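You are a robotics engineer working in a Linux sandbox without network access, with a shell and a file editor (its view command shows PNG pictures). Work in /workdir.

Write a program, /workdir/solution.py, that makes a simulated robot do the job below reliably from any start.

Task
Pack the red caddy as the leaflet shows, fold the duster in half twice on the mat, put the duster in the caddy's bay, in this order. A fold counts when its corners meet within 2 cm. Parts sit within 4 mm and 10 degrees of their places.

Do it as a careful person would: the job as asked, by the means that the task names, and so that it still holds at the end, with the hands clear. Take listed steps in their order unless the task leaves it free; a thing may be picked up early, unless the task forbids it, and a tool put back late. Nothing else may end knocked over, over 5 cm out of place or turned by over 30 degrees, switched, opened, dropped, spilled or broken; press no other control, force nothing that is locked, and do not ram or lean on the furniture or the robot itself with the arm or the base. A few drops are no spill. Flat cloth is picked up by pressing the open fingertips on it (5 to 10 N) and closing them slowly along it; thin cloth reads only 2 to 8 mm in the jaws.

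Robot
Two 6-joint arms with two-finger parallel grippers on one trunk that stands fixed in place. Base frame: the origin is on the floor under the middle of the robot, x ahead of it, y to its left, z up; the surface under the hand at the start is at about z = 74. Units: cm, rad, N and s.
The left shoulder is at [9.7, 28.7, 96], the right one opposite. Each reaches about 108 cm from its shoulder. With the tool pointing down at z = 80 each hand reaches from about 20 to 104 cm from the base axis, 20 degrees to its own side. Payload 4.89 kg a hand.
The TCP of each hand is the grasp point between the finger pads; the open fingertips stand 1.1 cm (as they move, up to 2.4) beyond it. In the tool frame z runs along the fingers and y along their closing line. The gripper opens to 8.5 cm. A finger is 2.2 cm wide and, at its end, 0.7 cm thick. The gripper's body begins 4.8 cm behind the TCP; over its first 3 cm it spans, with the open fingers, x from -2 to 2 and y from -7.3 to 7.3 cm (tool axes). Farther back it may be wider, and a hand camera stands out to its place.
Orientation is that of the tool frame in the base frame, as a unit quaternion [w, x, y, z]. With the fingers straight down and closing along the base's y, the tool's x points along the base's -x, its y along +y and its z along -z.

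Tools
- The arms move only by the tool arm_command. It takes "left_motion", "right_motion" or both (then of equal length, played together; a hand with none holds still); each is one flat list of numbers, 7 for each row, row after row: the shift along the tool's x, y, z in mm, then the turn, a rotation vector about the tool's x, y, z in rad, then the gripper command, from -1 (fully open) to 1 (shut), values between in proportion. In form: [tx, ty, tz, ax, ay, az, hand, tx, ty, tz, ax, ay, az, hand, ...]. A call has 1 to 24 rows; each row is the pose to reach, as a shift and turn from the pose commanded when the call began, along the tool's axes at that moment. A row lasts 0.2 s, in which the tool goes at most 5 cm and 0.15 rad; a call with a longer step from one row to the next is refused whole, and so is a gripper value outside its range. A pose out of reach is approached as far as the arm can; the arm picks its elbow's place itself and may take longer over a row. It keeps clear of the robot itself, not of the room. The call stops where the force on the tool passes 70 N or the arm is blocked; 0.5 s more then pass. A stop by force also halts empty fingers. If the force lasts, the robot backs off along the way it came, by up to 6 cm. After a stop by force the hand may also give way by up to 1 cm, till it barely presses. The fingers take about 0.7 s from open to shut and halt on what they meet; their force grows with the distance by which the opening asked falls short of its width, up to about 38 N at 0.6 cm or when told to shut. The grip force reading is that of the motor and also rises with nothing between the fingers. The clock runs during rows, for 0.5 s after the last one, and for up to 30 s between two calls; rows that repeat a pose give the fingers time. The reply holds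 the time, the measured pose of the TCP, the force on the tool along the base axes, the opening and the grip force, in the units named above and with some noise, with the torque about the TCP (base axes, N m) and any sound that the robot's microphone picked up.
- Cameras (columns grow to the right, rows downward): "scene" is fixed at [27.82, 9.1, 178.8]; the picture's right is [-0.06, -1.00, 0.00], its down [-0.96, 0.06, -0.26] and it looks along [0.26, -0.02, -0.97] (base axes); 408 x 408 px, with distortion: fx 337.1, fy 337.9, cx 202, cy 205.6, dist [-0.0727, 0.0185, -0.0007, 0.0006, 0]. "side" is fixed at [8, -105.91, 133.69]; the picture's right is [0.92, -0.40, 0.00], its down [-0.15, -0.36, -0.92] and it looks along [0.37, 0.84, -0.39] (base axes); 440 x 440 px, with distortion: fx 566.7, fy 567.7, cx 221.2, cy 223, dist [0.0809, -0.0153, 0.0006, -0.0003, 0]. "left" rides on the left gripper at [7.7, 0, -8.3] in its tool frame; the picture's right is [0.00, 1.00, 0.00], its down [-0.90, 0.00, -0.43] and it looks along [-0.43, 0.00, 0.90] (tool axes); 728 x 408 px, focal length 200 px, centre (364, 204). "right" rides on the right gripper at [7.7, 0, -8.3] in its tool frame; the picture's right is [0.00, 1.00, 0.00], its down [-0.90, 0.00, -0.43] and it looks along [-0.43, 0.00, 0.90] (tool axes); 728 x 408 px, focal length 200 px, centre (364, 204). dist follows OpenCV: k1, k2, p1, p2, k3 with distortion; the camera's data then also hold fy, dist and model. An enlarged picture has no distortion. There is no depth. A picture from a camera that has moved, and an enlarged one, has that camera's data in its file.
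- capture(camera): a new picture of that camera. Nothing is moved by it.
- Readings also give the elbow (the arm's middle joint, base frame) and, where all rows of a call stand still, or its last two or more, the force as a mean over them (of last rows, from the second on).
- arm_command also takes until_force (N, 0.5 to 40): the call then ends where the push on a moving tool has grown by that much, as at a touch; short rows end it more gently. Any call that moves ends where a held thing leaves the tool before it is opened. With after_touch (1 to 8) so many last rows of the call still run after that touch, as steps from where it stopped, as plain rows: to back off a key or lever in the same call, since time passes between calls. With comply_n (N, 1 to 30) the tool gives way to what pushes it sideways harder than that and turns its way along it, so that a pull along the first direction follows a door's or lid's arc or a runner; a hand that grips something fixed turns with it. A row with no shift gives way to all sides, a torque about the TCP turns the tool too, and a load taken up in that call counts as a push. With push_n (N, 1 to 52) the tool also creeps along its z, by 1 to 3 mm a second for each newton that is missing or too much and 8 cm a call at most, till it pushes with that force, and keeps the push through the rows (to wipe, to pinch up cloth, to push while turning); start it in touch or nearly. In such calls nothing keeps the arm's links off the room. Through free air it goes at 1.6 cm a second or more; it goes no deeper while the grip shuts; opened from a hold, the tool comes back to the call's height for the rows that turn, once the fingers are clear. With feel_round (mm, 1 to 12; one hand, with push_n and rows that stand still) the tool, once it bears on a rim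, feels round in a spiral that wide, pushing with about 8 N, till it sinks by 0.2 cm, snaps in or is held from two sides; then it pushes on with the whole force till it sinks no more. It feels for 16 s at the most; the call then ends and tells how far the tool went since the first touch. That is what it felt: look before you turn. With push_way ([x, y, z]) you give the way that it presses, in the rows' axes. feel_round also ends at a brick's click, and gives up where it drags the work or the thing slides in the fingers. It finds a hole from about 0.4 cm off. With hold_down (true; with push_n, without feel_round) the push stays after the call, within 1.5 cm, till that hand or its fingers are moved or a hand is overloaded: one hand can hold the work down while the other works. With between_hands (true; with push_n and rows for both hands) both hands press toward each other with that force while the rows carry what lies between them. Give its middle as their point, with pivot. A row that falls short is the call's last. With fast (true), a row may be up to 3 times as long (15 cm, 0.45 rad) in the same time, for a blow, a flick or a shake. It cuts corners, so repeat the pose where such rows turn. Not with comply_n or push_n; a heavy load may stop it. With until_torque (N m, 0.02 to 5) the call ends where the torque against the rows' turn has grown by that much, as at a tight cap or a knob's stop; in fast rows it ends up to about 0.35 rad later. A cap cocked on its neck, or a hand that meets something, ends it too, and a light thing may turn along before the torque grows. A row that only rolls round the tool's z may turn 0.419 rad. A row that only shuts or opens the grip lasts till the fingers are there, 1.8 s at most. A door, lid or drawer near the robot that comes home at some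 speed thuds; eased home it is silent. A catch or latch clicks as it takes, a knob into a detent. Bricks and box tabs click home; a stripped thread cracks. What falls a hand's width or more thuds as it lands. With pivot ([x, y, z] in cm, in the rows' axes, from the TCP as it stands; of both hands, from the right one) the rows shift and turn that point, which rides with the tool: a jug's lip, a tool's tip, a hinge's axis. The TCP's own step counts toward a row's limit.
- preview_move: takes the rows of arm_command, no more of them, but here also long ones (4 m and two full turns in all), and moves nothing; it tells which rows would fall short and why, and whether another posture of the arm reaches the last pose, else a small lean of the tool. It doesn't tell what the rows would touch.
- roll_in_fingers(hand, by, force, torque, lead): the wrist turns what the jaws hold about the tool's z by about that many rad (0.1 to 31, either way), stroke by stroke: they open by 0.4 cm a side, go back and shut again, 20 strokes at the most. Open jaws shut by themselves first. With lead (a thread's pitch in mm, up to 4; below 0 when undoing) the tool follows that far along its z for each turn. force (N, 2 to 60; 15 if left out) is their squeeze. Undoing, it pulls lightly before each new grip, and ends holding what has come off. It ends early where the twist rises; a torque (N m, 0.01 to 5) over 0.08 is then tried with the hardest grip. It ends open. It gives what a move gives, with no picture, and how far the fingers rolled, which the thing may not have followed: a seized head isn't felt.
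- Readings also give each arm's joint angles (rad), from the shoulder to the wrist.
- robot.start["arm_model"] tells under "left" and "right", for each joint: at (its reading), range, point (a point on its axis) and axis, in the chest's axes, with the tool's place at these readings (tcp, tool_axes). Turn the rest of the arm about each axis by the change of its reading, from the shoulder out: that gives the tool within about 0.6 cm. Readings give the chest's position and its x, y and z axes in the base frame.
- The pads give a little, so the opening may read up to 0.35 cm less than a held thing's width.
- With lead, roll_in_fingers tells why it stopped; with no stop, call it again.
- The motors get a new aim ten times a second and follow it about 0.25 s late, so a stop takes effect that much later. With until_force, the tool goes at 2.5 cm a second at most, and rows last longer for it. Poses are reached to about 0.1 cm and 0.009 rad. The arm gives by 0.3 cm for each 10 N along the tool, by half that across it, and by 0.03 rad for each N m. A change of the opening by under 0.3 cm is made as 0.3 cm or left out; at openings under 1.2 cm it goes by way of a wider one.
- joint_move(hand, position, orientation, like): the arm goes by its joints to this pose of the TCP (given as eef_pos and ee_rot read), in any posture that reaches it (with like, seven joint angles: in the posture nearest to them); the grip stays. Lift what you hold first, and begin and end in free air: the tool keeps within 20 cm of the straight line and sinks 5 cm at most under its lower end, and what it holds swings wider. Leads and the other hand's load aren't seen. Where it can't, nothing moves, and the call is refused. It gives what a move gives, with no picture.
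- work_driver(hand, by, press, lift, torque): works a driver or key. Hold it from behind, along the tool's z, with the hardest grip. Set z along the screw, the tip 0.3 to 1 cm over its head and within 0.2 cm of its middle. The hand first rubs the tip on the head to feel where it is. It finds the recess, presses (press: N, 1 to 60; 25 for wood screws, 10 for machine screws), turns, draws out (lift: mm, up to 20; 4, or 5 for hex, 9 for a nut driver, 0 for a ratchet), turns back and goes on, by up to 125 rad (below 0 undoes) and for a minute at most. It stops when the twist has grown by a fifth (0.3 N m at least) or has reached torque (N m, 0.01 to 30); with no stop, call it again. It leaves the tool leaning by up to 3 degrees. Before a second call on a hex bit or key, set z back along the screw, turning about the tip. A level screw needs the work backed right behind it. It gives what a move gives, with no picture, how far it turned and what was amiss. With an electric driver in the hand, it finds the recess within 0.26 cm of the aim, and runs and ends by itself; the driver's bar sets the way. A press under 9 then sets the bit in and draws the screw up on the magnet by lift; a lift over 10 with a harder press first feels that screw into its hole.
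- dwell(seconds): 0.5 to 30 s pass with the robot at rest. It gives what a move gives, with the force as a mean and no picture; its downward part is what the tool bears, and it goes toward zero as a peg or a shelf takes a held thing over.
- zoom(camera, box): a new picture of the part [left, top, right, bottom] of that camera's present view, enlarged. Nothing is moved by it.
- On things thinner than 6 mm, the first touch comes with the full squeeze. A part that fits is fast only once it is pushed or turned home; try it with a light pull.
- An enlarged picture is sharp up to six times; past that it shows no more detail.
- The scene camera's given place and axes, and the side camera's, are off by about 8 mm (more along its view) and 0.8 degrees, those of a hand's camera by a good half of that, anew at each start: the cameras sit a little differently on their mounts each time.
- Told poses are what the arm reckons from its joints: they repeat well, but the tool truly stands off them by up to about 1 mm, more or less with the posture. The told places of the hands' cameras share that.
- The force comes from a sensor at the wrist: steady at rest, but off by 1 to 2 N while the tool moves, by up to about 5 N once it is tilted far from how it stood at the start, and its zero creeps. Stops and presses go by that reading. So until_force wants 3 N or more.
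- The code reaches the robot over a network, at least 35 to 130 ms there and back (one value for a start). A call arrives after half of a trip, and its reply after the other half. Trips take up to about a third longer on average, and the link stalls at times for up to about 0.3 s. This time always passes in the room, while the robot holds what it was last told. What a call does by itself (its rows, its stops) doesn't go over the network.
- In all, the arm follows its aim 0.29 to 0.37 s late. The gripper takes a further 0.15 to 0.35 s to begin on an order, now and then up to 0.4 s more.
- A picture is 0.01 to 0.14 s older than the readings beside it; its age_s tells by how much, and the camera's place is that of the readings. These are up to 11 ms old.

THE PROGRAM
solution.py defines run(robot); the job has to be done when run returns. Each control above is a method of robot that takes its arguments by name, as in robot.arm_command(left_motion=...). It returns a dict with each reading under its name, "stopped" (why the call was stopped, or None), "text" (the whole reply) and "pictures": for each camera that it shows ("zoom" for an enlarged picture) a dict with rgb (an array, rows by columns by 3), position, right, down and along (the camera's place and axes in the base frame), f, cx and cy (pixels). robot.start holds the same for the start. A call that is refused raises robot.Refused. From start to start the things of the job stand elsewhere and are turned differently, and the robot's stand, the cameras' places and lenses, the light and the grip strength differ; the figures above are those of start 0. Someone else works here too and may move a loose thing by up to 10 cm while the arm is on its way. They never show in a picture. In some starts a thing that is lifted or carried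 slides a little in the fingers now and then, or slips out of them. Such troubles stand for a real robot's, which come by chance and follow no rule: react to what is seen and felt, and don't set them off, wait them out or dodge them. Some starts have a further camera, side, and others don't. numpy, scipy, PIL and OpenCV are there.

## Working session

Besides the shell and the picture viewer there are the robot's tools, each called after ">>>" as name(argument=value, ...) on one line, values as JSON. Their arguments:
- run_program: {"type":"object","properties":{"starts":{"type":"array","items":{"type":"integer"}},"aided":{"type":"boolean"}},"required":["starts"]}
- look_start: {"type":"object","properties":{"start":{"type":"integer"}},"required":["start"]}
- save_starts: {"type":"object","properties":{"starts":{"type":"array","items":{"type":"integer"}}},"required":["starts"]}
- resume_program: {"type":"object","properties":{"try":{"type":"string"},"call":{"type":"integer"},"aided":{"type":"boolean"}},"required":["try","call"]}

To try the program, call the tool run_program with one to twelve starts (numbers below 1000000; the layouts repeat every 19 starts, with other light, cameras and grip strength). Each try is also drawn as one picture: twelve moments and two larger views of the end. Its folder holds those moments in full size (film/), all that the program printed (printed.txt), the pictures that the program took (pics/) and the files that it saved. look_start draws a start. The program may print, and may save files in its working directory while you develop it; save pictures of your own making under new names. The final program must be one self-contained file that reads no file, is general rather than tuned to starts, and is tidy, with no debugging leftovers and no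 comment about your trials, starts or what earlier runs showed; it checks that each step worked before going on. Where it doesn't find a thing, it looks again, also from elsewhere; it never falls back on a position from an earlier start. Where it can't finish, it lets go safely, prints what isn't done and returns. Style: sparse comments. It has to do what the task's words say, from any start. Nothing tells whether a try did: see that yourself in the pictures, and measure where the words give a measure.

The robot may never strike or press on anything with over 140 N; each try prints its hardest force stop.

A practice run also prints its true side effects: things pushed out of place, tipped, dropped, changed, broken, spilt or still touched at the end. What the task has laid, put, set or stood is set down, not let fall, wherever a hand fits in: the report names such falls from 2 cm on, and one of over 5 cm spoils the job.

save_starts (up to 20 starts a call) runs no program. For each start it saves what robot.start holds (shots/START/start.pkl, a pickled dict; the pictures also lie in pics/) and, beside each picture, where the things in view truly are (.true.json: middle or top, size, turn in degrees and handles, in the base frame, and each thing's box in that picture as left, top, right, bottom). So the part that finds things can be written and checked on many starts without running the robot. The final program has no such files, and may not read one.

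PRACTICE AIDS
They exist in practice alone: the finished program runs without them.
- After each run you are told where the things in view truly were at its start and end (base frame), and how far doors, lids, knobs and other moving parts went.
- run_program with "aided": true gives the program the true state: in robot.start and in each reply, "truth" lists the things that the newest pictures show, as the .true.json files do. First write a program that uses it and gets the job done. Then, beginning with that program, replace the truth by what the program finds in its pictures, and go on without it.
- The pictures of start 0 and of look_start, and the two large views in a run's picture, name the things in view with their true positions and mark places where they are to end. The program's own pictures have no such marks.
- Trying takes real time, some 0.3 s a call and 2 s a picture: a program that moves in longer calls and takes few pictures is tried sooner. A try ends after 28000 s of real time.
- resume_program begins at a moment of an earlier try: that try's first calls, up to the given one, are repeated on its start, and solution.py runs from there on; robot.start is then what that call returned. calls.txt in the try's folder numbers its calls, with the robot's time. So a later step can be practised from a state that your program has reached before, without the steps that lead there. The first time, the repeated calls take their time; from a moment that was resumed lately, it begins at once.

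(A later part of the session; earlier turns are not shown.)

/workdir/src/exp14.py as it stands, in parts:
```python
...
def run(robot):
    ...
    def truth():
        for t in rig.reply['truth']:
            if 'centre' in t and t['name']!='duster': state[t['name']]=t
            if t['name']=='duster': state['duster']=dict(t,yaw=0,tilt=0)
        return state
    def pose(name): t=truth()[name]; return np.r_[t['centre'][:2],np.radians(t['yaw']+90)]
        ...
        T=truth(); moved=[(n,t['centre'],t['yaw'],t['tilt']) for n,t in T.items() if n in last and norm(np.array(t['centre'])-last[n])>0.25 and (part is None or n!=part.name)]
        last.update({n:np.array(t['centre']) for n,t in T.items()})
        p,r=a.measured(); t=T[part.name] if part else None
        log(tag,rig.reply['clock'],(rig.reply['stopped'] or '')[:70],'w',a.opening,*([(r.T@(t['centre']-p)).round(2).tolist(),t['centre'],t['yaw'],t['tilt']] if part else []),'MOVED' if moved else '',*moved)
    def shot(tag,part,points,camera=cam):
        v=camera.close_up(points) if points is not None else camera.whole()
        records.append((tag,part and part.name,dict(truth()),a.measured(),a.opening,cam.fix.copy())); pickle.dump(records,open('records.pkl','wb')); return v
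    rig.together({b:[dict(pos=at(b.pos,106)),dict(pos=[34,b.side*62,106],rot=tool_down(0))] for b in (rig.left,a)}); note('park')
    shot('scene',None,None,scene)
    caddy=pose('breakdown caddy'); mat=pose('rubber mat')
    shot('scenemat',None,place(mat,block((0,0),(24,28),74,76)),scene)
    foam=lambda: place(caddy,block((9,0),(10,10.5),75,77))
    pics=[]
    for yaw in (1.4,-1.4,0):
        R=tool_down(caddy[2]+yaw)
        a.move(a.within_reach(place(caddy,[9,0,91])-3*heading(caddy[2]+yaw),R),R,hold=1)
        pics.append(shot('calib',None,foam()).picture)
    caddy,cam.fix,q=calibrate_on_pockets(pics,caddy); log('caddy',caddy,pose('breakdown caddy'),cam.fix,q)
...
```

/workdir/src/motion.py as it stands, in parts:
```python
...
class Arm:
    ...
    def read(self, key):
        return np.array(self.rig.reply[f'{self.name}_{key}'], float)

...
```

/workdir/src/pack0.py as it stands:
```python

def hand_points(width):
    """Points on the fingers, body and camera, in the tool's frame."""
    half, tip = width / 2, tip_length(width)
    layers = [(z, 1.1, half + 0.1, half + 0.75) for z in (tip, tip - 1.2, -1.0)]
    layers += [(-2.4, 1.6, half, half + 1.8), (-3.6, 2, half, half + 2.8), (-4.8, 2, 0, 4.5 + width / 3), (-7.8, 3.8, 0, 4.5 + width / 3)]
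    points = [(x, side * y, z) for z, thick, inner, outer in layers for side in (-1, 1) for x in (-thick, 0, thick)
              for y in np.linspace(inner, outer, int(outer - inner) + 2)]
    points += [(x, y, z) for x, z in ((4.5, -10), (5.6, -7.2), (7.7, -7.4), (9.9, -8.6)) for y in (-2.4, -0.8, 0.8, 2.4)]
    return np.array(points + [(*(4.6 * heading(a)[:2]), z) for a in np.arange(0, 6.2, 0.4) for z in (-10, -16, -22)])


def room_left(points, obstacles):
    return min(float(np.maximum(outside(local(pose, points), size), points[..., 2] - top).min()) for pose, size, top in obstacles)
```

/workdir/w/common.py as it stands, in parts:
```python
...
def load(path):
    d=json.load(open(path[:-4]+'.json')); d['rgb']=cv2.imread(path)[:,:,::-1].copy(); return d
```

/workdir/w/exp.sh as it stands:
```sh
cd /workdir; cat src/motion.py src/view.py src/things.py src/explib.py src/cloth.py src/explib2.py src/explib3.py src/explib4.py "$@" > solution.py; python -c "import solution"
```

```bash
cd /workdir; cat src/cloth.py; cat src/explib.py src/explib2.py src/explib3.py src/explib4.py src/explib5.py src/exp12.py
```

```text
DUSTER_SIDE = 27.6


def yellow(rgb):
    hsv = cv2.cvtColor(cv2.GaussianBlur(rgb, (0, 0), 0.8), cv2.COLOR_RGB2HSV)
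    return ((hsv[..., 0] > 16) & (hsv[..., 0] < 38) & (hsv[..., 1] > 70)).astype(np.uint8)


class Outline:
    """The duster's silhouette, counter-clockwise in even steps."""
    STEP = 0.25

    def __init__(self, points):
        area = cv2.contourArea(points.astype(np.float32), oriented=True)
        points = gaussian_filter1d(points if area > 0 else points[::-1], 1.0, axis=0, mode='wrap')
        closed = np.vstack([points, points[:1]])
        run = np.r_[0, np.linalg.norm(np.diff(closed, axis=0), axis=1).cumsum()]
        steps = np.arange(0, run[-1], self.STEP)
        self.points = np.stack([np.interp(steps, run, closed[:, i]) for i in (0, 1)], 1)
        moments = cv2.moments(self.points.astype(np.float32))
        self.area, self.centre = abs(area), np.array([moments['m10'], moments['m01']]) / moments['m00']

    def point(self, k, onward=0.0):
        return self.points[(k + np.round(np.divide(onward, self.STEP)).astype(int)) % len(self.points)]

    def corner(self, k, span=4.0):
        """Inner angle and inward bisector at point k."""
        ahead, behind = self.point(k, span) - self.point(k, 0.5), self.point(k, -span) - self.point(k, -0.5)
        first = np.arctan2(ahead[..., 1], ahead[..., 0])
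        angle = (np.arctan2(behind[..., 1], behind[..., 0]) - first) % (2 * np.pi)
        return angle, first + angle / 2

    def tips(self, bluntest=2.6):
        index = np.arange(len(self.points))
        bulge = np.linalg.norm(self.points - (self.point(index, 2.0) + self.point(index, -2.0)) / 2, axis=1)
        bulge[self.corner(index, 2.0)[0] > np.pi] = 0
        peaks = index[(bulge == maximum_filter1d(bulge, 21, mode='wrap')) & (bulge > 0)]
        return [k for k in peaks if self.corner(k)[0] < bluntest]

    def straight(self, k, way, tolerance=0.8):
        """How far the outline runs straight on from point k."""
        for length in np.arange(3, 45, 0.5):
            run = self.point(k, way * np.arange(1, length, 0.5)) - self.point(k, way * 1.0)
            chord = unit(run[-1])
            if np.abs(run @ [-chord[1], chord[0]]).max() > tolerance:
                break
        return length - 1

    def sides(self, yaw):
        """Corners of the quadrangle that fits the straight parts: far left, near left, near right, far right."""
        centre, _, angle = cv2.minAreaRect(self.points.astype(np.float32))
        pose = np.array([*centre, yaw + wrap(np.radians(angle) - yaw, np.pi / 2)])
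        flat = local(pose, self.points)
        half, lines = np.abs(flat).max(0), []
        for axis, sign in ((0, 1), (1, 1), (0, -1), (1, -1)):
            on = flat[(sign * flat[:, axis] > 0.3 * half[axis]) & (np.abs(flat[:, 1 - axis]) < 0.7 * half[1 - axis])]
            slope, offset = theilslopes(on[:, axis], on[:, 1 - axis], method='joint')[:2]
            lines.append([*np.roll([1, -slope], axis), offset])
        pairs = np.stack([lines, np.roll(lines, -1, 0)], 1)
        return place(pose, np.linalg.solve(pairs[..., :2], pairs[..., 2:])[..., 0])

    def leaves(self, origin, way):
        """Where a ray from inside leaves the silhouette."""
        offset = self.points - origin
        near = np.abs(offset @ [-way[1], way[0]]) < 0.8
        return origin + way * np.median((offset[near] @ way)[offset[near] @ way > 0])


class Spot:
    """A tip of the duster, with the bearing from it into the cloth."""

    def __init__(self, point, inward, ways=None):
        self.point, self.inward, self.ways = np.array(point, float), float(inward), ways


# Ways to pinch a tip: turn of the closing line from the tip's bisector, opening, and how far inside.
ALONG, ACROSS, WIDE = (0.0, 3.2, 1.1), (np.pi / 2, 3.4, 1.1), (0.0, 5.5, 2.2)
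INSIDE, RIDGE = (0.0, 5.0, 4.2), (np.pi / 2, 5.5, 1.3)


class Duster:
    def __init__(self, job):
        self.job, self.rig = job, job.rig
        self.arms = self.rig.left, self.rig.right

    def park(self):
        legs = {}
        for arm in self.arms:
            spot = place(self.job.mat, [-8, arm.side * 38, 99])
            level = tool_down(bearing(arm.rot[:, 1]) - np.pi / 2)
            high = at(arm.pos, max(arm.pos[2], 90))
            legs[arm] = [dict(pos=high), dict(pos=high + (spot - high) * [0.2, 0.6, 0.6]), dict(pos=spot, rot=level)]
        if self.rig.together(legs):  #DBG
            log('PARK', self.rig.reply['stopped'], self.rig.reply['text'][-500:])  #DBG

    def outline(self, view, height=0.7):
        blobs = cv2.findContours(yellow(view.rgb), cv2.RETR_EXTERNAL, cv2.CHAIN_APPROX_NONE)[0]
        return Outline(view.on_level(max(blobs, key=cv2.contourArea)[:, 0], TABLE + height)[:, :2])

    def look(self):
        self.park()
        return self.outline(self.job.scene.close_up(place(self.job.mat, block((0, 0), (22, 22), TABLE, TABLE))))

    def tip(self, arm):
        return arm.pos + arm.rot[:, 2] * tip_length(0)

    def pinch_rot(self, arm, point, closing, away=None, swing=0.0):
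        """Tool axes that close along this bearing, with the camera toward `away` if the wrist allows."""
        def cost(rot):
            roll = arm.roll(at(point, 77), rot)
            toward = 0 if away is None else rot[:2, 0] @ unit(away)
            return 10 * max(0, abs(roll) - 2.7, abs(roll - swing) - 2.6) + 0.2 * abs(roll) - toward
        return min((tool_down(closing + side * np.pi / 2) for side in (1, -1)), key=cost)

    def pinch(self, arm, spot, away=None, swing=0.0, lean=0.0, lift=2.5):
        for angle, width, inset in spot.ways or (ALONG, ACROSS, WIDE):
            point = spot.point + inset * heading(spot.inward)[:2]
            rot = self.pinch_rot(arm, point, spot.inward + angle, away, swing)
            if lean:
                rot = turn(np.cross(UP, at(unit(away), 0)) * lean) @ rot
            level = TABLE + MAT_TOP * (outside(local(self.job.mat, point), MAT_SIZE) < 1)
            base = at(point, level + 1.1 * abs(rot[2, 0])) - rot[:, 2] * tip_length(width)
            near = norm(self.tip(arm)[:2] - point) < 4
            arm.follow(dict(pos=base + UP * (3.5 if near else 9), rot=rot, width=width), dict(pos=base + 1.4 * UP, step=3))
            arm.move(base - 0.7 * UP, step=0.3, until_force=3)
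            zt = arm.pos[2] - base[2]  #DBG
            pressed = arm.pos - 0.3 * UP
            arm.follow(dict(pos=pressed), dict(pos=pressed - rot[:, 2] * (tip_length(0) - tip_length(width)), width=0, count=2))
            f = arm.read('contact_force')[2]  #DBG
            arm.move(arm.pos + lift * UP, step=1.3)
            log(f'   pinch {arm.name} way {angle:.1f} {width} {inset} zt {zt:.2f} F {f:.0f} w {arm.opening} {self.job.rel(arm)} t {self.rig.reply["clock"]}')  #DBG
            if arm.opening > 0.125:
                return True
        return False

    def release(self, arms, width=3.0):
        self.rig.together({arm: [dict(width=width), dict(pos=arm.pos + 6 * UP, step=2)] for arm in arms})

    def pinch_two(self, spots):
        mat = self.job.mat

        def cost(order):
            facing = bearing(order[0].point - order[1].point) - np.pi / 2
            poses = [(at(s.point, 77), tool_down(facing - arm.side * np.pi / 2)) for arm, s in zip(self.arms, order)]
            return (abs(wrap(facing - mat[2])) + 0.2 * max(0, 4 - self.rig.clearance(*poses))
                    + sum(max(0, 1 - arm.slack(*pose)) for arm, pose in zip(self.arms, poses)))

        order = min((spots, spots[::-1]), key=cost)
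        apart = order[0].point - order[1].point
        swing = wrap(mat[2] - bearing(apart) + np.pi / 2)
        first, second = sorted(self.arms, key=lambda arm: spots.index(order[self.arms.index(arm)]))
        if not self.pinch(first, spots[0], away=first.side * apart, swing=swing):
            return None
        upright = {first: first.rot}
        lean = np.clip((26 - norm(apart)) / 20, 0, 0.75)
        if lean > 0.05:
            rot = turn(np.cross(UP, at(first.side * unit(apart), 0)) * lean) @ first.rot
            first.move(self.tip(first) - rot[:, 2] * tip_length(0), rot)
        if not self.pinch(second, spots[1], away=second.side * apart, swing=swing):
            first.move(first.pos - 1.8 * UP, step=1)
            return self.release([first])
        upright[second] = second.rot
        return upright

    def lay_by_two(self, spots, centre, length=DUSTER_SIDE, flip=False, back=0.0):
        mat = self.job.mat
        upright = self.pinch_two(spots)
        if not upright:
            return
        left, right = (self.tip(arm)[:2] for arm in self.arms)
        middle, gap, facing = (left + right) / 2, norm(left - right), bearing(left - right) - np.pi / 2
        way = -1 if ((centre - middle) @ heading(facing)[:2] > 0) != flip else 1
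        swing = wrap(mat[2] - facing)
        top = length + 2

        def stage(xy, height, gap, share=1.0, tilt=0.0, **pace):
            side = heading(facing + swing * share + np.pi / 2) * gap / 2
            return {arm: dict(**arm.leaning(at(xy, TABLE + MAT_TOP + height) + arm.side * side,
                                            turn(unit(side) * way * tilt) @ turn(UP * swing * share) @ upright[arm]), **pace) for arm in self.arms}

        def go(stages, **options):
            return self.rig.together({arm: [s[arm] for s in stages] for arm in self.arms}, **options)

        def along(s):
            return place(mat, [way * s, 0])

        gap = max(gap, 21)
        lifted = middle + 0.7 * (centre - middle)
        stages = [stage(lifted, 0.7 * top, gap, 0, step=3), stage(lifted, top, gap, 0, step=3)]
        stages += [stage(lifted + (along(-17) - lifted) * t, top, gap, t) for t in np.linspace(0, 1, 2 + int(abs(swing) / 0.3))[1:]]
        go(stages + stages[-1:] * 2)
        self.job.show('   hang')  #DBG
        go([stage(along(-17), top, 37, step=0.4)], until_force=3)
        gap = norm(self.tip(self.arms[0]) - self.tip(self.arms[1]))
        self.job.show(f'   taut {gap:.1f} {[a.read("contact_force").tolist() for a in self.arms]} {[a.opening for a in self.arms]}')  #DBG
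        diagonal = gap > 30
        gap = 32 if diagonal else gap - 0.8
        go([stage(along(-17), top, gap)])
        go([stage(along(-17 + s), top + 2, gap, step=14) for s in (-4, -4, 6, 6, -4, -4, 6, 6, 0, 0, 0, 0, 0)], fast=True)
        self.job.show('   shaken')  #DBG
        go([stage(along(s), h, gap, step=step, tilt=t) for s, h, step, t in
            (((-12, 17, 3, 0), (4, 5, 3, 0), (9, 2.5, 2, 0), (8.5, 0.7, 1, 0)) if diagonal else
             ((-14, top - 4, 2.5, 0), (7, 7, 3, -back / 2), (12.5, 2.5, 2, -back), (12 - 2 * back, 0.7 + back, 1, -back)))])
        self.job.show(f'   down way {way} {[(a.name, self.tip(a).round(1).tolist(), self.job.rel(a)) for a in self.arms]}')  #DBG
        self.release(self.arms)
        self.job.show('   let go')  #DBG
        self.way = way

    def lay_by_one(self, spot, centre):
        mat = self.job.mat
        arm = self.rig.left if local(mat, spot.point)[1] > -5 else self.rig.right
        spot.ways = WIDE, ACROSS
        if not self.pinch(arm, spot):
            return
        start, end = place(mat, [10, arm.side * 24]), place(mat, [-9, -arm.side * 13])
        way, rot = unit(end - start), arm.rot
        legs = [dict(**arm.leaning(at(centre, 92), rot), step=3)]
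        legs += [dict(**arm.leaning(at(xy, TABLE + MAT_TOP + h), rot), step=step, count=count) for xy, h, step, count in
                 ((start, 39, 4, 1), (start, 39, 4, 3), (start + 7 * way, 32, 2.5, 1), (end - 8 * way, 7, 3, 1), (end + way, 3, 2, 1), (end, 0.8, 1, 1))]
        arm.follow(*legs)
        self.release([arm])

    def aim(self, arm, edge, inward, across, inset, lean=0.0, swing=0.0, width=5.6):
        """Pose of the open fingers at a point of the duster's edge, closing along that edge or across it."""
        out = -heading(inward)
        rot = self.pinch_rot(arm, edge, inward + (0 if across else np.pi / 2), out[:2], swing)
        rot = turn(np.cross(UP, out) * lean) @ rot
        reach = inset if across else inset + 1.1 * np.cos(lean)
        tip = at(edge, TABLE + MAT_TOP + 1.1 * abs(rot[2, 0])) - out * reach
        return dict(pos=tip - rot[:, 2] * tip_length(width), rot=rot, width=width)

    def touch(self, aims, high=8.0):
        self.rig.together({arm: [{**aim, 'pos': aim['pos'] + high * UP}, dict(pos=aim['pos'] + 1.6 * UP, step=3)]
                           for arm, aim in aims.items()})
        for arm, aim in aims.items():
            arm.move(aim['pos'] - 0.7 * UP, step=0.3, until_force=3)
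            log(f'   touch {arm.name} zt {arm.pos[2] - aim["pos"][2]:.2f}')  #DBG

    def gather(self, shifts, press=0.3, count=4):
        legs = {}
        for arm, shift in shifts.items():
            pressed = arm.pos - press * UP
            shut = pressed - arm.rot[:, 2] * (tip_length(0) - tip_length(arm.width)) + shift
            legs[arm] = [dict(pos=pressed), dict(pos=shut, width=0, count=count)]
        self.rig.together(legs)
        log('   gather', [(a.name, a.opening, a.read('contact_force')[2]) for a in shifts], self.rig.reply['clock'])  #DBG

    def lay_doubled(self, arms, goal, way, level, swing=0.0, drop=11.5, run=5.0, tilt=0.7, shake=0.0):
        """Lifts the held ridge until both halves hang, and draws them out flat behind it; the middle ends at goal."""
        tips = {arm: self.tip(arm)[:2] for arm in arms}
        middle, rots = np.mean(list(tips.values()), axis=0), {arm: arm.rot for arm in arms}
        over = np.cross(UP, at(way, 0))

        def stage(xy, height, share=1.0, tilted=0.0, step=1.5):
            spin = turn(UP * swing * share)
            return {arm: dict(**arm.leaning(at(xy, level + height) + spin @ at(tips[arm] - middle, 0),
                                            turn(over * tilted * tilt) @ spin @ rots[arm], 1.0), step=step) for arm in arms}

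        def go(stages, **options):
            self.rig.together({arm: [s[arm] for s in stages] for arm in arms}, **options)

        end = goal + (drop / 2 - 1) * way
        start = end - (drop + run) * way
        go([stage(middle, drop + 5, 0)] + [stage(middle + (start - middle) * t, drop + 5, t, step=2.5) for t in (0.5, 1, 1, 1)])
        self.job.show('   lifted')  #DBG
        if shake:
            go([stage(start + s * shake * way, drop + 5 + h, step=14) for s, h in
                ((-1, 3), (1, 0), (-1, 3), (1, 0), (-1, 3), (1, 0), (0, 6), (0, 6), (0, 0), (0, 0), (0, 6), (0, 6), (0, 0), (0, 0), (0, 0), (0, 0))], fast=True)
            self.job.show('   shaken')  #DBG
        go([stage(start, drop + 1.5), stage((start + end) / 2, drop / 2 + 1.2, tilted=0.4), stage(end, 1.6, tilted=1)])
        self.job.show(f'   laid {[a.opening for a in arms]}')  #DBG
        self.rig.together({arm: [dict(width=2.4), dict(pos=arm.pos - 4 * arm.rot[:, 2], step=1.5),
                                 dict(pos=arm.pos - 4 * arm.rot[:, 2] + 5 * UP)] for arm in arms})

class X:
    def __init__(s,robot):
< truncated lines 279-305 >
...path(dict(pos=at(s.R.pos,max(s.R.pos[2],92))),dict(pos=[45,-45,102],rot=tool_down(0)))})
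    def outline(s,v,z=74.8):
        hsv=cv2.cvtColor(v.rgb,cv2.COLOR_RGB2HSV); m=((hsv[...,0]>17)&(hsv[...,0]<35)&(hsv[...,1]>70)).astype(np.uint8)
        c=max(cv2.findContours(m,cv2.RETR_EXTERNAL,cv2.CHAIN_APPROX_NONE)[0],key=cv2.contourArea)[:,0]
        return v.on_level(c,z)[:,:2]
    def pinch2(s,spots,z0=74.5,w=3,push=6):
        s.rig.play({a:a.path(dict(pos=at(xy,z0+12),rot=R,width=w),dict(pos=at(xy,z0+3.6),step=2.5)) for a,(xy,R) in spots.items()})
        for a,(xy,R) in spots.items():
            a.move(at(xy,z0+1.5),step=0.4,until_force=3)
            a.play(a.line(count=1)+a.line(width=0,count=8)+[(a.pos,a.rot,0)]*1,push_n=push)
            s.show('pinch',a)
    def both(s,*legs):
        P={s.L:[],s.R:[]}
        for pl,rl,pr,rr,step in legs:
            n=1
            for _ in range(2):
                seg={a:a.line(p,r,step=step,count=n,start=P[a][-1] if P[a] else None) for a,p,r in ((s.L,pl,rl),(s.R,pr,rr))}
                n=max(map(len,seg.values()))
            for a in P: P[a]+=seg[a]
        return s.rig.play(P)
    def calib(s):
        s.mat=np.array([55.5,7.5,0])
        v=s.top((60,12),30); s.scene.fix=calibrate_on_mat([v.picture],s.mat); return View(v.picture,s.scene.fix)
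    def tcp(s,xy,z,R,w=0):
        side=np.clip(-R[2,0]/0.1,-1,1)*1.0
        return at(xy,z)-R[:,2]*tip_length(w)-R[:,0]*side
    def pinch3(s,spots,z0=74.5,w=2.5,push=6,quiet=False):
        s.rig.play({a:a.path(dict(pos=s.tcp(xy,z0+10,R),rot=R,width=w),dict(pos=s.tcp(xy,z0+1.2,R),step=2.5)) for a,(xy,R) in spots.items()})
        for a,(xy,R) in spots.items():
            a.move(s.tcp(xy,z0-0.6,R),step=0.4,until_force=3)
            a.play(a.line(count=1)+a.line(width=0,count=8)+[(a.pos,a.rot,0)]*1,push_n=push)
            if not quiet: s.show('pinch',a)
    def pair(s,psi,lean=0.2): return tool_down(psi-np.pi/2,lean),tool_down(psi+np.pi/2,lean)
    def carry(s,D,psi,*legs,lean=0.2):
        RL,RR=s.pair(psi,lean); h=heading(psi+np.pi/2)[:2]*D/2
        return s.both(*[(s.tcp(np.array(p[:2])+h,p[2],RL),RL,s.tcp(np.array(p[:2])-h,p[2],RR),RR,st) for p,st in legs])
    def lay2(s,P,Q,drop=30):
        if P[1]<Q[1]: P,Q=Q,P
        psi=bearing(P-Q)-np.pi/2; D=norm(P-Q); print('lay2',P,Q,D,psi)
        RL,RR=s.pair(psi)
        s.pinch3({s.L:(P,RL),s.R:(Q,RR)})
        m=(P+Q)/2
        s.carry(D,psi,(at(m,85),3))
        s.carry(D,0,([70,7.5,75+drop],3),([70,7.5,75+drop],3)); s.show('hang',s.R)
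        s.side.close_up(block((70,7.5),(15,15),76,110))
        s.carry(D,0,([66,7.5,70+drop],2),([46,7.5,80],2.5),([39,7.5,77.5],2.5),([40,7.5,75.5],1))
        s.rig.play({a:a.line(width=2.5,count=4) for a in (s.L,s.R)})
        s.park(); s.show('free')

    def tipat(s,p,R,w=0):
        return np.asarray(p,float)-R[:,2]*tip_length(w)+UP*1.1*abs(R[2,0])
    def pinch4(s,spots,w=3,z0=74.5,press=0.2,high=8):
        s.rig.play({a:a.path(dict(pos=s.tipat(at(xy,z0+high),R,w),rot=R,width=w),dict(pos=s.tipat(at(xy,z0+1.6),R,w),step=2.5)) for a,(xy,R) in spots.items()})
        for a,(xy,R) in spots.items():
            a.move(s.tipat(at(xy,z0-0.6),R,w),step=0.3,until_force=3)
        zt={a:round(a.pos[2]-s.tipat([0,0,0],R,w)[2],2) for a,(xy,R) in spots.items()}
        s.rig.play({a:a.path(dict(pos=a.pos-UP*press),dict(count=1),dict(width=0,count=6),dict(count=1)) for a in spots})
        print('pinch',[(a.name,zt[a],a.opening,a.read('contact_force')[2]) for a in spots],s.corners().tolist(),flush=True)
    def together(s,plan):
        arms=list(plan); P={a:[] for a in arms}
        for k in range(len(plan[arms[0]])):
            n=1
            for _ in range(2):
                seg={a:a.line(**{**plan[a][k],'count':max(n,plan[a][k].get('count',1))},start=P[a][-1] if P[a] else None) for a in arms}
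                n=max(map(len,seg.values()))
            for a in arms: P[a]+=seg[a]
        r=s.rig.play(P)
        if r: print('STOPPED',r)
    def rel(s,a):
        t=a.read('eef_pos')+a.rot[:,2]*2.4; c=s.corners(); d=c-t; k=np.linalg.norm(d,axis=1)<5
        print(a.name,'w',a.opening,'F',a.read('contact_force'),[(i,(a.rot.T@d[i]).round(1).tolist()) for i in range(4) if k[i]])

from itertools import product
from scipy.ndimage import gaussian_filter1d, maximum_filter1d
from scipy.stats import theilslopes
def log(*a):
    with open('log.txt','a') as f: print(*a,file=f)
class J(X):
    def __init__(s,robot):
        s.robot=robot; s.rig=Rig(robot); s.L=s.rig.left; s.R=s.rig.right
        s.scene=Camera(s.rig,'scene')
        t=s.truth()['mat']; s.mat=np.r_[t['top'][:2],np.radians(t['yaw']+90)]
    def show(s,tag):
        d=s.duster() or {}
        log(tag,'t',s.rig.reply['clock'],d.get('own_corners'),d.get('lies_open'))
    def rel(s,a):
        if not s.duster(): return ''
        t=a.read('eef_pos')+a.rot[:,2]*2.4; c=s.corners(); d=c-t; k=np.linalg.norm(d,axis=1)<5
        return [(i,(a.rot.T@d[i]).round(1).tolist()) for i in range(4) if k[i]]
    def truth(s): return {t['name']:t for t in s.rig.reply['truth']}
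    def nearest(s,p):
        c=s.corners(); d=np.linalg.norm(c[:,:2]-p,axis=1); return int(d.argmin()),round(float(d.min()),1),float(c[d.argmin(),2])
    def quickpack(s):
        a=s.R; c=s.truth()['breakdown caddy']; caddy=np.r_[c['centre'][:2],np.radians(c['yaw']+90)]
        for part in PARTS:
          for _ in range(3):
            t=s.truth()[part.name]; c=np.array(t['centre']); yaw=np.radians(t['yaw']+90)
            if norm(c[:2]-place(caddy,part.pocket))<4: break
            dy=0 if part.closing==1 else np.pi/2
            zg=74.5+part.grip_height+tip_length(part.width); R=tool_down(yaw+dy); R2=tool_down(caddy[2]+dy)
            g=place(caddy,part.pocket); up=zg+10.5
            a.follow(dict(pos=at(a.pos,max(a.pos[2],88))),dict(pos=at(c,88),rot=R,width=min(8.5,part.width+3)),dict(pos=at(c,zg),step=3),dict(count=1),dict(width=0),
                dict(pos=at(c,up)),dict(pos=at(g,up),rot=R2),dict(pos=at(g,zg+3)),dict(count=1),dict(pos=at(g,zg+1.1),step=1),dict(width=part.width+0.9),dict(pos=at(g,88)))

LAY={0:(47.7,-23.9),1:(46.4,-39.9),2:(41.3,-32.4),3:(61.4,-34.9),5:(51.6,-28.7),6:(61.7,-38.9),7:(52.9,-28.5),8:(51.2,-34.3),10:(57.1,-28.9),11:(50.9,-23.4),13:(67.9,-38.5),14:(57.9,-23.5),15:(67.9,-33.5),16:(52.7,-28.8),17:(61.9,-35.5),18:(62.3,-28.6)}
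def layout(x):
    b=np.array(x.truth()["caddy's bay"]['top'][:2]); return min(LAY,key=lambda k:norm(b-LAY[k]))
def flatten(x,d,areas,need=700,**kw):
    v=x.scene.close_up(place(x.mat,block((4,12),(24,34),74,76))); x.scene.fix=calibrate_on_mat([v.picture],x.mat)
    o=d.outline(View(v.picture,x.scene.fix))
    x.show('begin')
    k=int(np.argmin(local(x.mat,o.points)[:,1]+0.0*local(x.mat,o.points)[:,0]))
    d.lay_by_one(Spot(o.point(k),bearing(o.centre-o.point(k))),o.centre)
    last=None
    for r in range(8):
        o=d.look(); x.show(f'round {r} area {o.area:.0f}'); areas.append(round(o.area))
        if o.area>need: return o
        if r==7: return None
        found={}; c=x.corners()
        for k in o.tips():
            i,dist,z=x.nearest(o.point(k)); ang,inw=o.corner(k,3.0)
            stacked=np.sort(np.linalg.norm(c[:,:2]-o.point(k),axis=1))[1]<2.5
            if dist<1.3: found[i]=(abs(np.degrees(ang)-90)/20+(z-74.6)+2*stacked,Spot(o.point(k),inw,(INSIDE,WIDE) if stacked else None),k)
        log('  exposed',{i:round(float(f[0]),1) for i,f in found.items()})
        pairs=[(found[i][0]+found[j][0]+8*((i-j)%2==0)+2*({i,j}==last),i,j) for i in found for j in found if i<j and norm(found[i][1].point-found[j][1].point)>7]
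        if pairs:
            _,i,j=min(pairs); last={i,j}; log('  pair',i,j); areas.append(f'{i}{j}')
            d.lay_by_two([found[i][1],found[j][1]],o.centre,**kw)
        else:
            if found:
                k=min(found.values(),key=lambda f:f[0])[2]; way=max((1,-1),key=lambda w:o.straight(k,w)); k+=way*int(min(o.straight(k,way),12)/o.STEP)
            else: k=min(o.tips(3.0),key=lambda k:o.corner(k)[0])
            log('  single',o.point(k)); areas.append('s')
            d.lay_by_one(Spot(o.point(k),o.corner(k,2.5)[1]),o.centre)
def spread(x):
    c=x.corners(); D=np.linalg.norm(c[:,None]-c,axis=2); return np.sort(D[np.triu_indices(4,1)]).round(1).tolist()

def fold1(x,d,o,sign=1):
    L,R=x.L,x.R; q=o.sides(x.mat[2]); c=x.corners()
    pts=[(q[0]+q[1])/2,(q[2]+q[3])/2]; mid=(pts[0]+pts[1])/2; u=unit(pts[0]-pts[1])
    swing=wrap(x.mat[2]+np.pi/4-bearing(u))
    d.touch({a:d.aim(a,o.leaves(mid,u*a.side),bearing(-u*a.side),False,0.2,swing=swing) for a in (L,R)})
    d.gather({L:0,R:0},count=6)
    way=sign*heading(x.mat[2]-np.pi/4)[:2]
    upper=[i for i in range(4) if (c[i,:2]-mid)@heading(bearing(way)-swing)[:2]<0]
    d.lay_doubled([L,R],x.mat[:2],way,74.5,swing,drop=11.5)
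    c=x.corners(); pairs=[(i,min((j for j in range(4) if j not in upper),key=lambda j:norm(c[i]-c[j]))) for i in upper]
    return way,pairs
def nudge(x,a,p,shift,rot,press=0.12):
    a.follow(dict(pos=at(a.pos,max(a.pos[2],82))),dict(pos=at(p,82),rot=rot,width=0),dict(pos=at(p,78.8),step=2.5))
    a.move(at(p,76.4),step=0.3,until_force=3)
    z=a.pos[2]-press
    a.follow(dict(pos=at(p,z)),dict(pos=at(p+shift,z),step=0.5),dict(count=2)); x.show(f'   slid F {a.read("contact_force")}')
    a.follow(dict(pos=at(p+shift,82),step=1.5))
def away(x,a,d):
    a.follow(dict(pos=at(a.pos,max(a.pos[2],88))),dict(pos=place(x.mat,[-8,a.side*38,99])))

def fold2(x,d,o,w,draw=1.3,back=True,cams=None,lean=0.35,sway=-1,shift=0.0,inset=0.3,width=5.6):
    L,R=x.L,x.R
    q=o.sides(bearing(w)); mid=q.mean(0); w=unit(q[0]+q[3]-q[1]-q[2]); side=unit(q[0]+q[1]-q[2]-q[3])
    H,C=(R,L) if w@heading(x.mat[2]+np.pi/2)[:2]>0 else (L,R)
    swing=0.0; way=side*np.sign(side@heading(x.mat[2]-np.pi/2)[:2])
    mid=mid+shift*heading(bearing(way)-swing)[:2]
    hem,crease=o.leaves(mid,-w),o.leaves(mid,w); print('width',round(norm(hem-crease),2),'len',round(norm(q[0]+q[1]-q[2]-q[3])/2,2))
    d.touch({C:d.aim(C,crease,bearing(-w),False,0.3,lean,swing,width),H:d.aim(H,hem,bearing(w),False,-1.0,0.0,swing,width)})
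    x.show(f'touched {x.rig.clearance((L.pos,L.rot),(R.pos,R.rot)):.1f}')
    p0=H.pos-0.1*UP
    H.follow(dict(pos=p0),dict(pos=p0+at(1.7*w,0),step=0.5)); x.show(f'pushed {H.read("contact_force")}')
    aim=d.aim(H,hem,bearing(w),False,0.7,lean,swing,width)
    H.move(aim['pos']+0.08*UP,aim['rot'],count=4); x.show(f'rocked {H.read("contact_force")}')
    H.pos=H.pos+0*UP
    d.gather({H:0,C:0},press=0.25,count=6); x.show(f'gathered {H.opening} {C.opening}')
    cams[H].whole()
    d.lay_doubled([L,R],x.mat[:2],way,74.5,swing)
    return way

def transfer(x,d,o,way,high=4.2):
    R=x.R
    q=o.sides(bearing(way)); mid=q.mean(0); w=unit(q[0]+q[3]-q[1]-q[2]); crease=o.leaves(mid,w)
    t=x.truth()["caddy's bay"]; yaw=np.radians(t['yaw']); bay=np.array(t['top'][:2]); swing=wrap(yaw-bearing(w)); e=heading(yaw)[:2]
    d.touch({R:d.aim(R,crease,bearing(-w),True,2.3,0.06,swing,6.0)}); d.gather({R:at(-w*2.6,0)},count=7); x.show(f'carry {R.opening}')
    p0,r0=d.tip(R)[:2],R.rot; p3=bay-6*e; p1,p2=p0+6*w,p3-8*e
    def leg(xy,h,a,tilt=0): return dict(**R.leaning(at(xy,74.5+h),turn(np.cross(UP,at(e,0))*tilt)@turn(UP*a)@r0),step=1.5)
    legs=[leg(p0+w,1.5,0)]
    for s in np.linspace(0,1,9)[1:]:
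        p=(1-s)**3*p0+3*s*(1-s)**2*p1+3*s*s*(1-s)*p2+s**3*p3
        legs.append(leg(p,min(high,1.5+s*5),swing*s))
    R.follow(*legs); x.show('at rim'); x.side.close_up(block(bay,(16,16),74,80))
    R.follow(leg(bay,high,swing),leg(bay+4*e,high-1,swing)); x.show('over'); x.side.close_up(block(bay,(16,16),74,80))
    R.follow(leg(bay+7*e,1.5,swing),leg(bay+5*e,0.6,swing)); x.show('down'); x.side.close_up(block(bay,(16,16),74,80))
    R.follow(dict(width=3.0),dict(pos=R.pos+5*UP,step=1.5))
    R.follow(dict(pos=at(R.pos,92)),dict(pos=place(x.mat,[-14,-55,99]),rot=tool_down(0))); x.show('bay')
    x.scene.close_up(block(t['top'],(14,14),74,76))


def fold2(x,d,o,w,draw=1.3,back=True,cams=None,lean=0.35,sway=-1,shift=0.0,inset=0.3,width=5.6):
    L,R=x.L,x.R
    q=o.sides(bearing(w)); mid=q.mean(0); w=unit(q[0]+q[3]-q[1]-q[2]); side=unit(q[0]+q[1]-q[2]-q[3])
    H,C=(R,L) if w@heading(x.mat[2]+np.pi/2)[:2]>0 else (L,R)
    swing=0.0; way=side*np.sign(side@heading(x.mat[2]-np.pi/2)[:2])
    mid=mid+shift*heading(bearing(way)-swing)[:2]
    hem,crease=o.leaves(mid,-w),o.leaves(mid,w); print('width',round(norm(hem-crease),2),'len',round(norm(q[0]+q[1]-q[2]-q[3])/2,2))
    d.touch({C:d.aim(C,crease,bearing(-w),False,0.3,lean,swing,width),H:d.aim(H,hem,bearing(w),False,-1.0,0.0,swing,width)})
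    x.show(f'touched {x.rig.clearance((L.pos,L.rot),(R.pos,R.rot)):.1f}')
    p0=H.pos-0.1*UP
    H.follow(dict(pos=p0),dict(pos=p0+at(1.7*w,0),step=0.5)); x.show(f'pushed {H.read("contact_force")}')
    aim=d.aim(H,hem,bearing(w),False,0.7,lean,swing,width)
    H.move(aim['pos']+0.08*UP,aim['rot'],count=4); x.show(f'rocked {H.read("contact_force")}')
    H.pos=H.pos+0*UP
    d.gather({H:0,C:0},press=0.25,count=6); x.show(f'gathered {H.opening} {C.opening}')
    cams[H].whole()
    d.lay_doubled([L,R],x.mat[:2],way,74.5,swing)
    return way

def transfer(x,d,o,way,high=4.2):
    R=x.R
    q=o.sides(bearing(way)); mid=q.mean(0); w=unit(q[0]+q[3]-q[1]-q[2]); crease=o.leaves(mid,w)
    t=x.truth()["caddy's bay"]; yaw=np.radians(t['yaw']); bay=np.array(t['top'][:2]); swing=wrap(yaw-bearing(w)); e=heading(yaw)[:2]
    d.touch({R:d.aim(R,crease,bearing(-w),True,2.3,0.06,swing,6.0)}); d.gather({R:at(-w*2.6,0)},count=7); x.show(f'carry {R.opening}')
    p0,r0=d.tip(R)[:2],R.rot; p3=bay-6*e; p1,p2=p0+6*w,p3-8*e
    def leg(xy,h,a,tilt=0): return dict(**R.leaning(at(xy,74.5+h),turn(np.cross(UP,at(e,0))*tilt)@turn(UP*a)@r0),step=1.5)
    legs=[leg(p0+w,1.5,0)]
    for s in np.linspace(0,1,9)[1:]:
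        p=(1-s)**3*p0+3*s*(1-s)**2*p1+3*s*s*(1-s)*p2+s**3*p3
        legs.append(leg(p,min(high,1.5+s*5),swing*s))
    R.follow(*legs); x.show('at rim'); x.side.close_up(block(bay,(16,16),74,80))
    R.follow(leg(bay,high,swing),leg(bay+4*e,high-1,swing)); x.show('over'); x.side.close_up(block(bay,(16,16),74,80))
    R.follow(leg(bay+7*e,1.5,swing),leg(bay+5*e,0.6,swing)); x.show('down'); x.side.close_up(block(bay,(16,16),74,80))
    R.follow(dict(width=3.0),dict(pos=R.pos+5*UP,step=1.5))
    R.follow(dict(pos=at(R.pos,92)),dict(pos=place(x.mat,[-14,-55,99]),rot=tool_down(0))); x.show('bay')
    x.scene.close_up(block(t['top'],(14,14),74,76))

def run(robot):
    x=J(robot); d=Duster(x); L,R=x.L,x.R
    cams={a:Camera(x.rig,a.name,a) for a in (L,R)}
    v=x.scene.close_up(place(x.mat,block((0,0),(22,22),74,76))); x.scene.fix=calibrate_on_mat([v.picture],x.mat); o=d.outline(View(v.picture,x.scene.fix))
    x.side=Camera(x.rig,'side')
    def show(t): print(t,x.corners().tolist(),spread(x))
    x.show=show
    way=fold2(x,d,o,-heading(x.mat[2]-np.pi/4)[:2],cams=cams)
    o=d.look(); show(f'fold2 {o.area:.0f}')
    transfer(x,d,o,way)
```

```bash
cd /workdir; python - <<'E'
import json,glob
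for f in sorted(glob.glob('shots/0/pics/*scene*.true.json')):
    d=json.load(open(f))
    for t in (d if isinstance(d,list) else d.get('things',d)):
        print(str(t)[:330])
E
```

```text
{'name': 'breakdown caddy', 'centre': [56.3, -24.0, 75.3], 'size': [20.0, 36.0, 2.6], 'yaw': -90.0, 'tilt': 0, 'foot_top_z': [74.0, 76.6], 'box': [256, 154, 331, 262]}
{'name': 'chain lube can', 'centre': [66.0, -3.5, 79.4], 'size': [3.5, 3.5, 9.8], 'yaw': -90.0, 'tilt': 0, 'foot_top_z': [74.5, 84.3], 'box': [221, 166, 234, 186]}
{'name': 'brake fluid bottle', 'centre': [66.0, 18.5, 78.4], 'size': [4.4, 2.8, 7.8], 'yaw': -90.0, 'tilt': 0, 'foot_top_z': [74.5, 82.3], 'box': [152, 173, 167, 189]}
{'name': 'bulb carton', 'centre': [66.0, 7.5, 77.3], 'size': [3.6, 3.6, 5.6], 'yaw': -90.0, 'tilt': 0, 'foot_top_z': [74.5, 80.1], 'box': [188, 172, 199, 189]}
{'name': 'patch tin', 'centre': [55.5, 7.5, 75.7], 'size': [5.0, 5.0, 2.4], 'yaw': -90.0, 'tilt': 0, 'foot_top_z': [74.5, 76.9], 'box': [188, 205, 204, 221]}
{'name': 'fuse carton', 'centre': [45.5, -3.5, 75.6], 'size': [2.6, 4.0, 2.2], 'yaw': -90.0, 'tilt': 0, 'foot_top_z': [74.5, 76.7], 'box': [227, 234, 238, 249]}
{'name': 'tape roll', 'centre': [55.5, 18.5, 75.4], 'size': [4.2, 4.2, 1.9], 'yaw': -90.0, 'tilt': 0, 'foot_top_z': [74.5, 76.4], 'box': [155, 208, 168, 222]}
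{'name': 'spark plug carton', 'centre': [55.5, -3.5, 75.6], 'size': [8.0, 2.2, 2.2], 'yaw': -90.0, 'tilt': 0, 'foot_top_z': [74.5, 76.7], 'box': [217, 206, 243, 216]}
{'name': 'box spanner', 'centre': [45.5, 12.5, 75.5], 'size': [7.6, 2.3, 2.0], 'yaw': -90.0, 'tilt': 0, 'foot_top_z': [74.5, 76.5], 'box': [169, 240, 194, 249]}
{'name': 'duster', 'centre': [71.2, 39.6, 75.9], 'corners': [[63.1, 39.2, 74.6], [74.7, 31.2, 74.1], [80.1, 46.2, 76.3], [75.4, 49.8, 74.1]], 'top_z': 79.0, 'own_corners': [[62.3, 42.9, 74.5], [66.5, 39.5, 74.1], [67.9, 34.3, 75.4], [75.4, 49.8, 74.1]], 'lies_open': 0.27, 'box': [71, 148, 124, 200]}
{'name': 'mat', 'top': [55.5, 7.5, 74.5], 'size': [36.0, 33.0], 'yaw': -90.0}
{'name': "caddy's bay", 'top': [47.7, -23.9, 74.3], 'size': [19.2, 18.0], 'yaw': -90.0}
{'name': 'rubber mat', 'centre': [55.5, 7.5, 74.2], 'size': [36.0, 33.0, 0.5], 'yaw': -90.0, 'tilt': 0, 'foot_top_z': [74.0, 74.5], 'box': [140, 164, 256, 268]}
{'name': 'leaflet', 'centre': [85.9, 1.3, 87.3], 'size': [42.0, 19.3, 26.5], 'yaw': -90.0, 'tilt': 0, 'foot_top_z': [74.0, 100.5], 'box': [135, 63, 284, 157]}
```

```bash
cd /workdir; python - <<'E'
s=open('src/exp14.py').read()
s=s.replace("    last={}\n","    last={}; truth()\n    m=[t for t in robot.start['truth'] if t['name']=='mat'][0]; mat=np.r_[m['top'][:2],np.radians(m['yaw']+90)]\n")
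s=s.replace("caddy=pose('breakdown caddy'); mat=pose('rubber mat')","caddy=pose('breakdown caddy')")
s=s.replace("    shot('scene',None,None,scene)\n","    shot('scene',None,None,scene); truth()\n")
open('src/exp14.py','w').write(s)
E
sh w/exp.sh src/pack0.py src/exp14.py; grep -n "def truth" -A4 src/exp14.py
```

```text
6:    def truth():
7-        for t in rig.reply['truth']:
8-            if 'centre' in t and t['name']!='duster': state[t['name']]=t
9-            if t['name']=='duster': state['duster']=dict(t,yaw=0,tilt=0)
10-        return state
```

>>> run_program(starts=[1], aided=true)

```text
start 1: the program ran to its end; ended at 225 s after 142 calls; force stops 0; side effects: none; picture: runs/027_start1/film.png
truly, at the start (base frame, cm): breakdown caddy middle [55.0, -39.9, 75.3], turned -90.0 degrees; chain lube can middle [64.7, -18.7, 79.4], turned -90.0 degrees; brake fluid bottle middle [64.5, 3.3, 78.4], turned -90.0 degrees; bulb carton middle [64.6, -7.7, 77.3], turned -90.0 degrees; patch tin middle [54.1, -7.8, 75.7], turned -90.0 degrees; fuse carton middle [44.2, -18.9, 75.6], turned -90.0 degrees; tape roll middle [54.0, 3.2, 75.4], turned -90.0 degrees; spark plug carton middle [54.2, -18.8, 75.6], turned -90.0 degrees; box spanner middle [44.0, -2.9, 75.5], turned -90.0 degrees; duster middle [71.8, 25.6, 75.9], its own corners [[65.6, 32.8, 75.6], [69.7, 25.7, 74.1], [67.7, 20.9, 74.8], [77.0, 33.2, 74.1]], 25% lying open; mat top [54.1, -7.8, 74.5], turned -90.0 degrees; caddy's bay top [46.4, -39.9, 74.3], turned -90.0 degrees; rubber mat middle [54.1, -7.8, 74.2], turned -90.0 degrees; leaflet middle [85.7, -12.3, 87.3], turned -91.0 degrees
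truly, at the end (base frame, cm): breakdown caddy middle [55.1, -40.2, 75.3], turned -89.0 degrees; chain lube can middle [69.5, -33.8, 80.3], turned -88.0 degrees; brake fluid bottle middle [69.6, -39.8, 79.3], turned -89.0 degrees; bulb carton middle [69.8, -46.2, 78.2], turned -88.0 degrees; patch tin middle [63.5, -34.0, 76.6], turned -88.0 degrees; fuse carton middle [63.6, -40.2, 76.5], turned -89.0 degrees; tape roll middle [63.7, -46.3, 76.3], turned -88.0 degrees; spark plug carton middle [57.9, -35.4, 76.5], turned -89.0 degrees; box spanner middle [58.1, -44.9, 76.4], turned -89.0 degrees; duster middle [71.8, 25.6, 75.9], its own corners [[65.6, 32.8, 75.6], [69.7, 25.7, 74.1], [67.7, 20.9, 74.8], [77.0, 33.2, 74.1]], 25% lying open; mat top [54.1, -7.8, 74.5], turned -90.0 degrees; caddy's bay top [46.5, -40.4, 74.3], turned -89.0 degrees; leaflet middle [85.7, -12.3, 87.3], turned -91.0 degrees; rubber mat middle [54.1, -7.8, 74.2], turned -90.0 degrees
```

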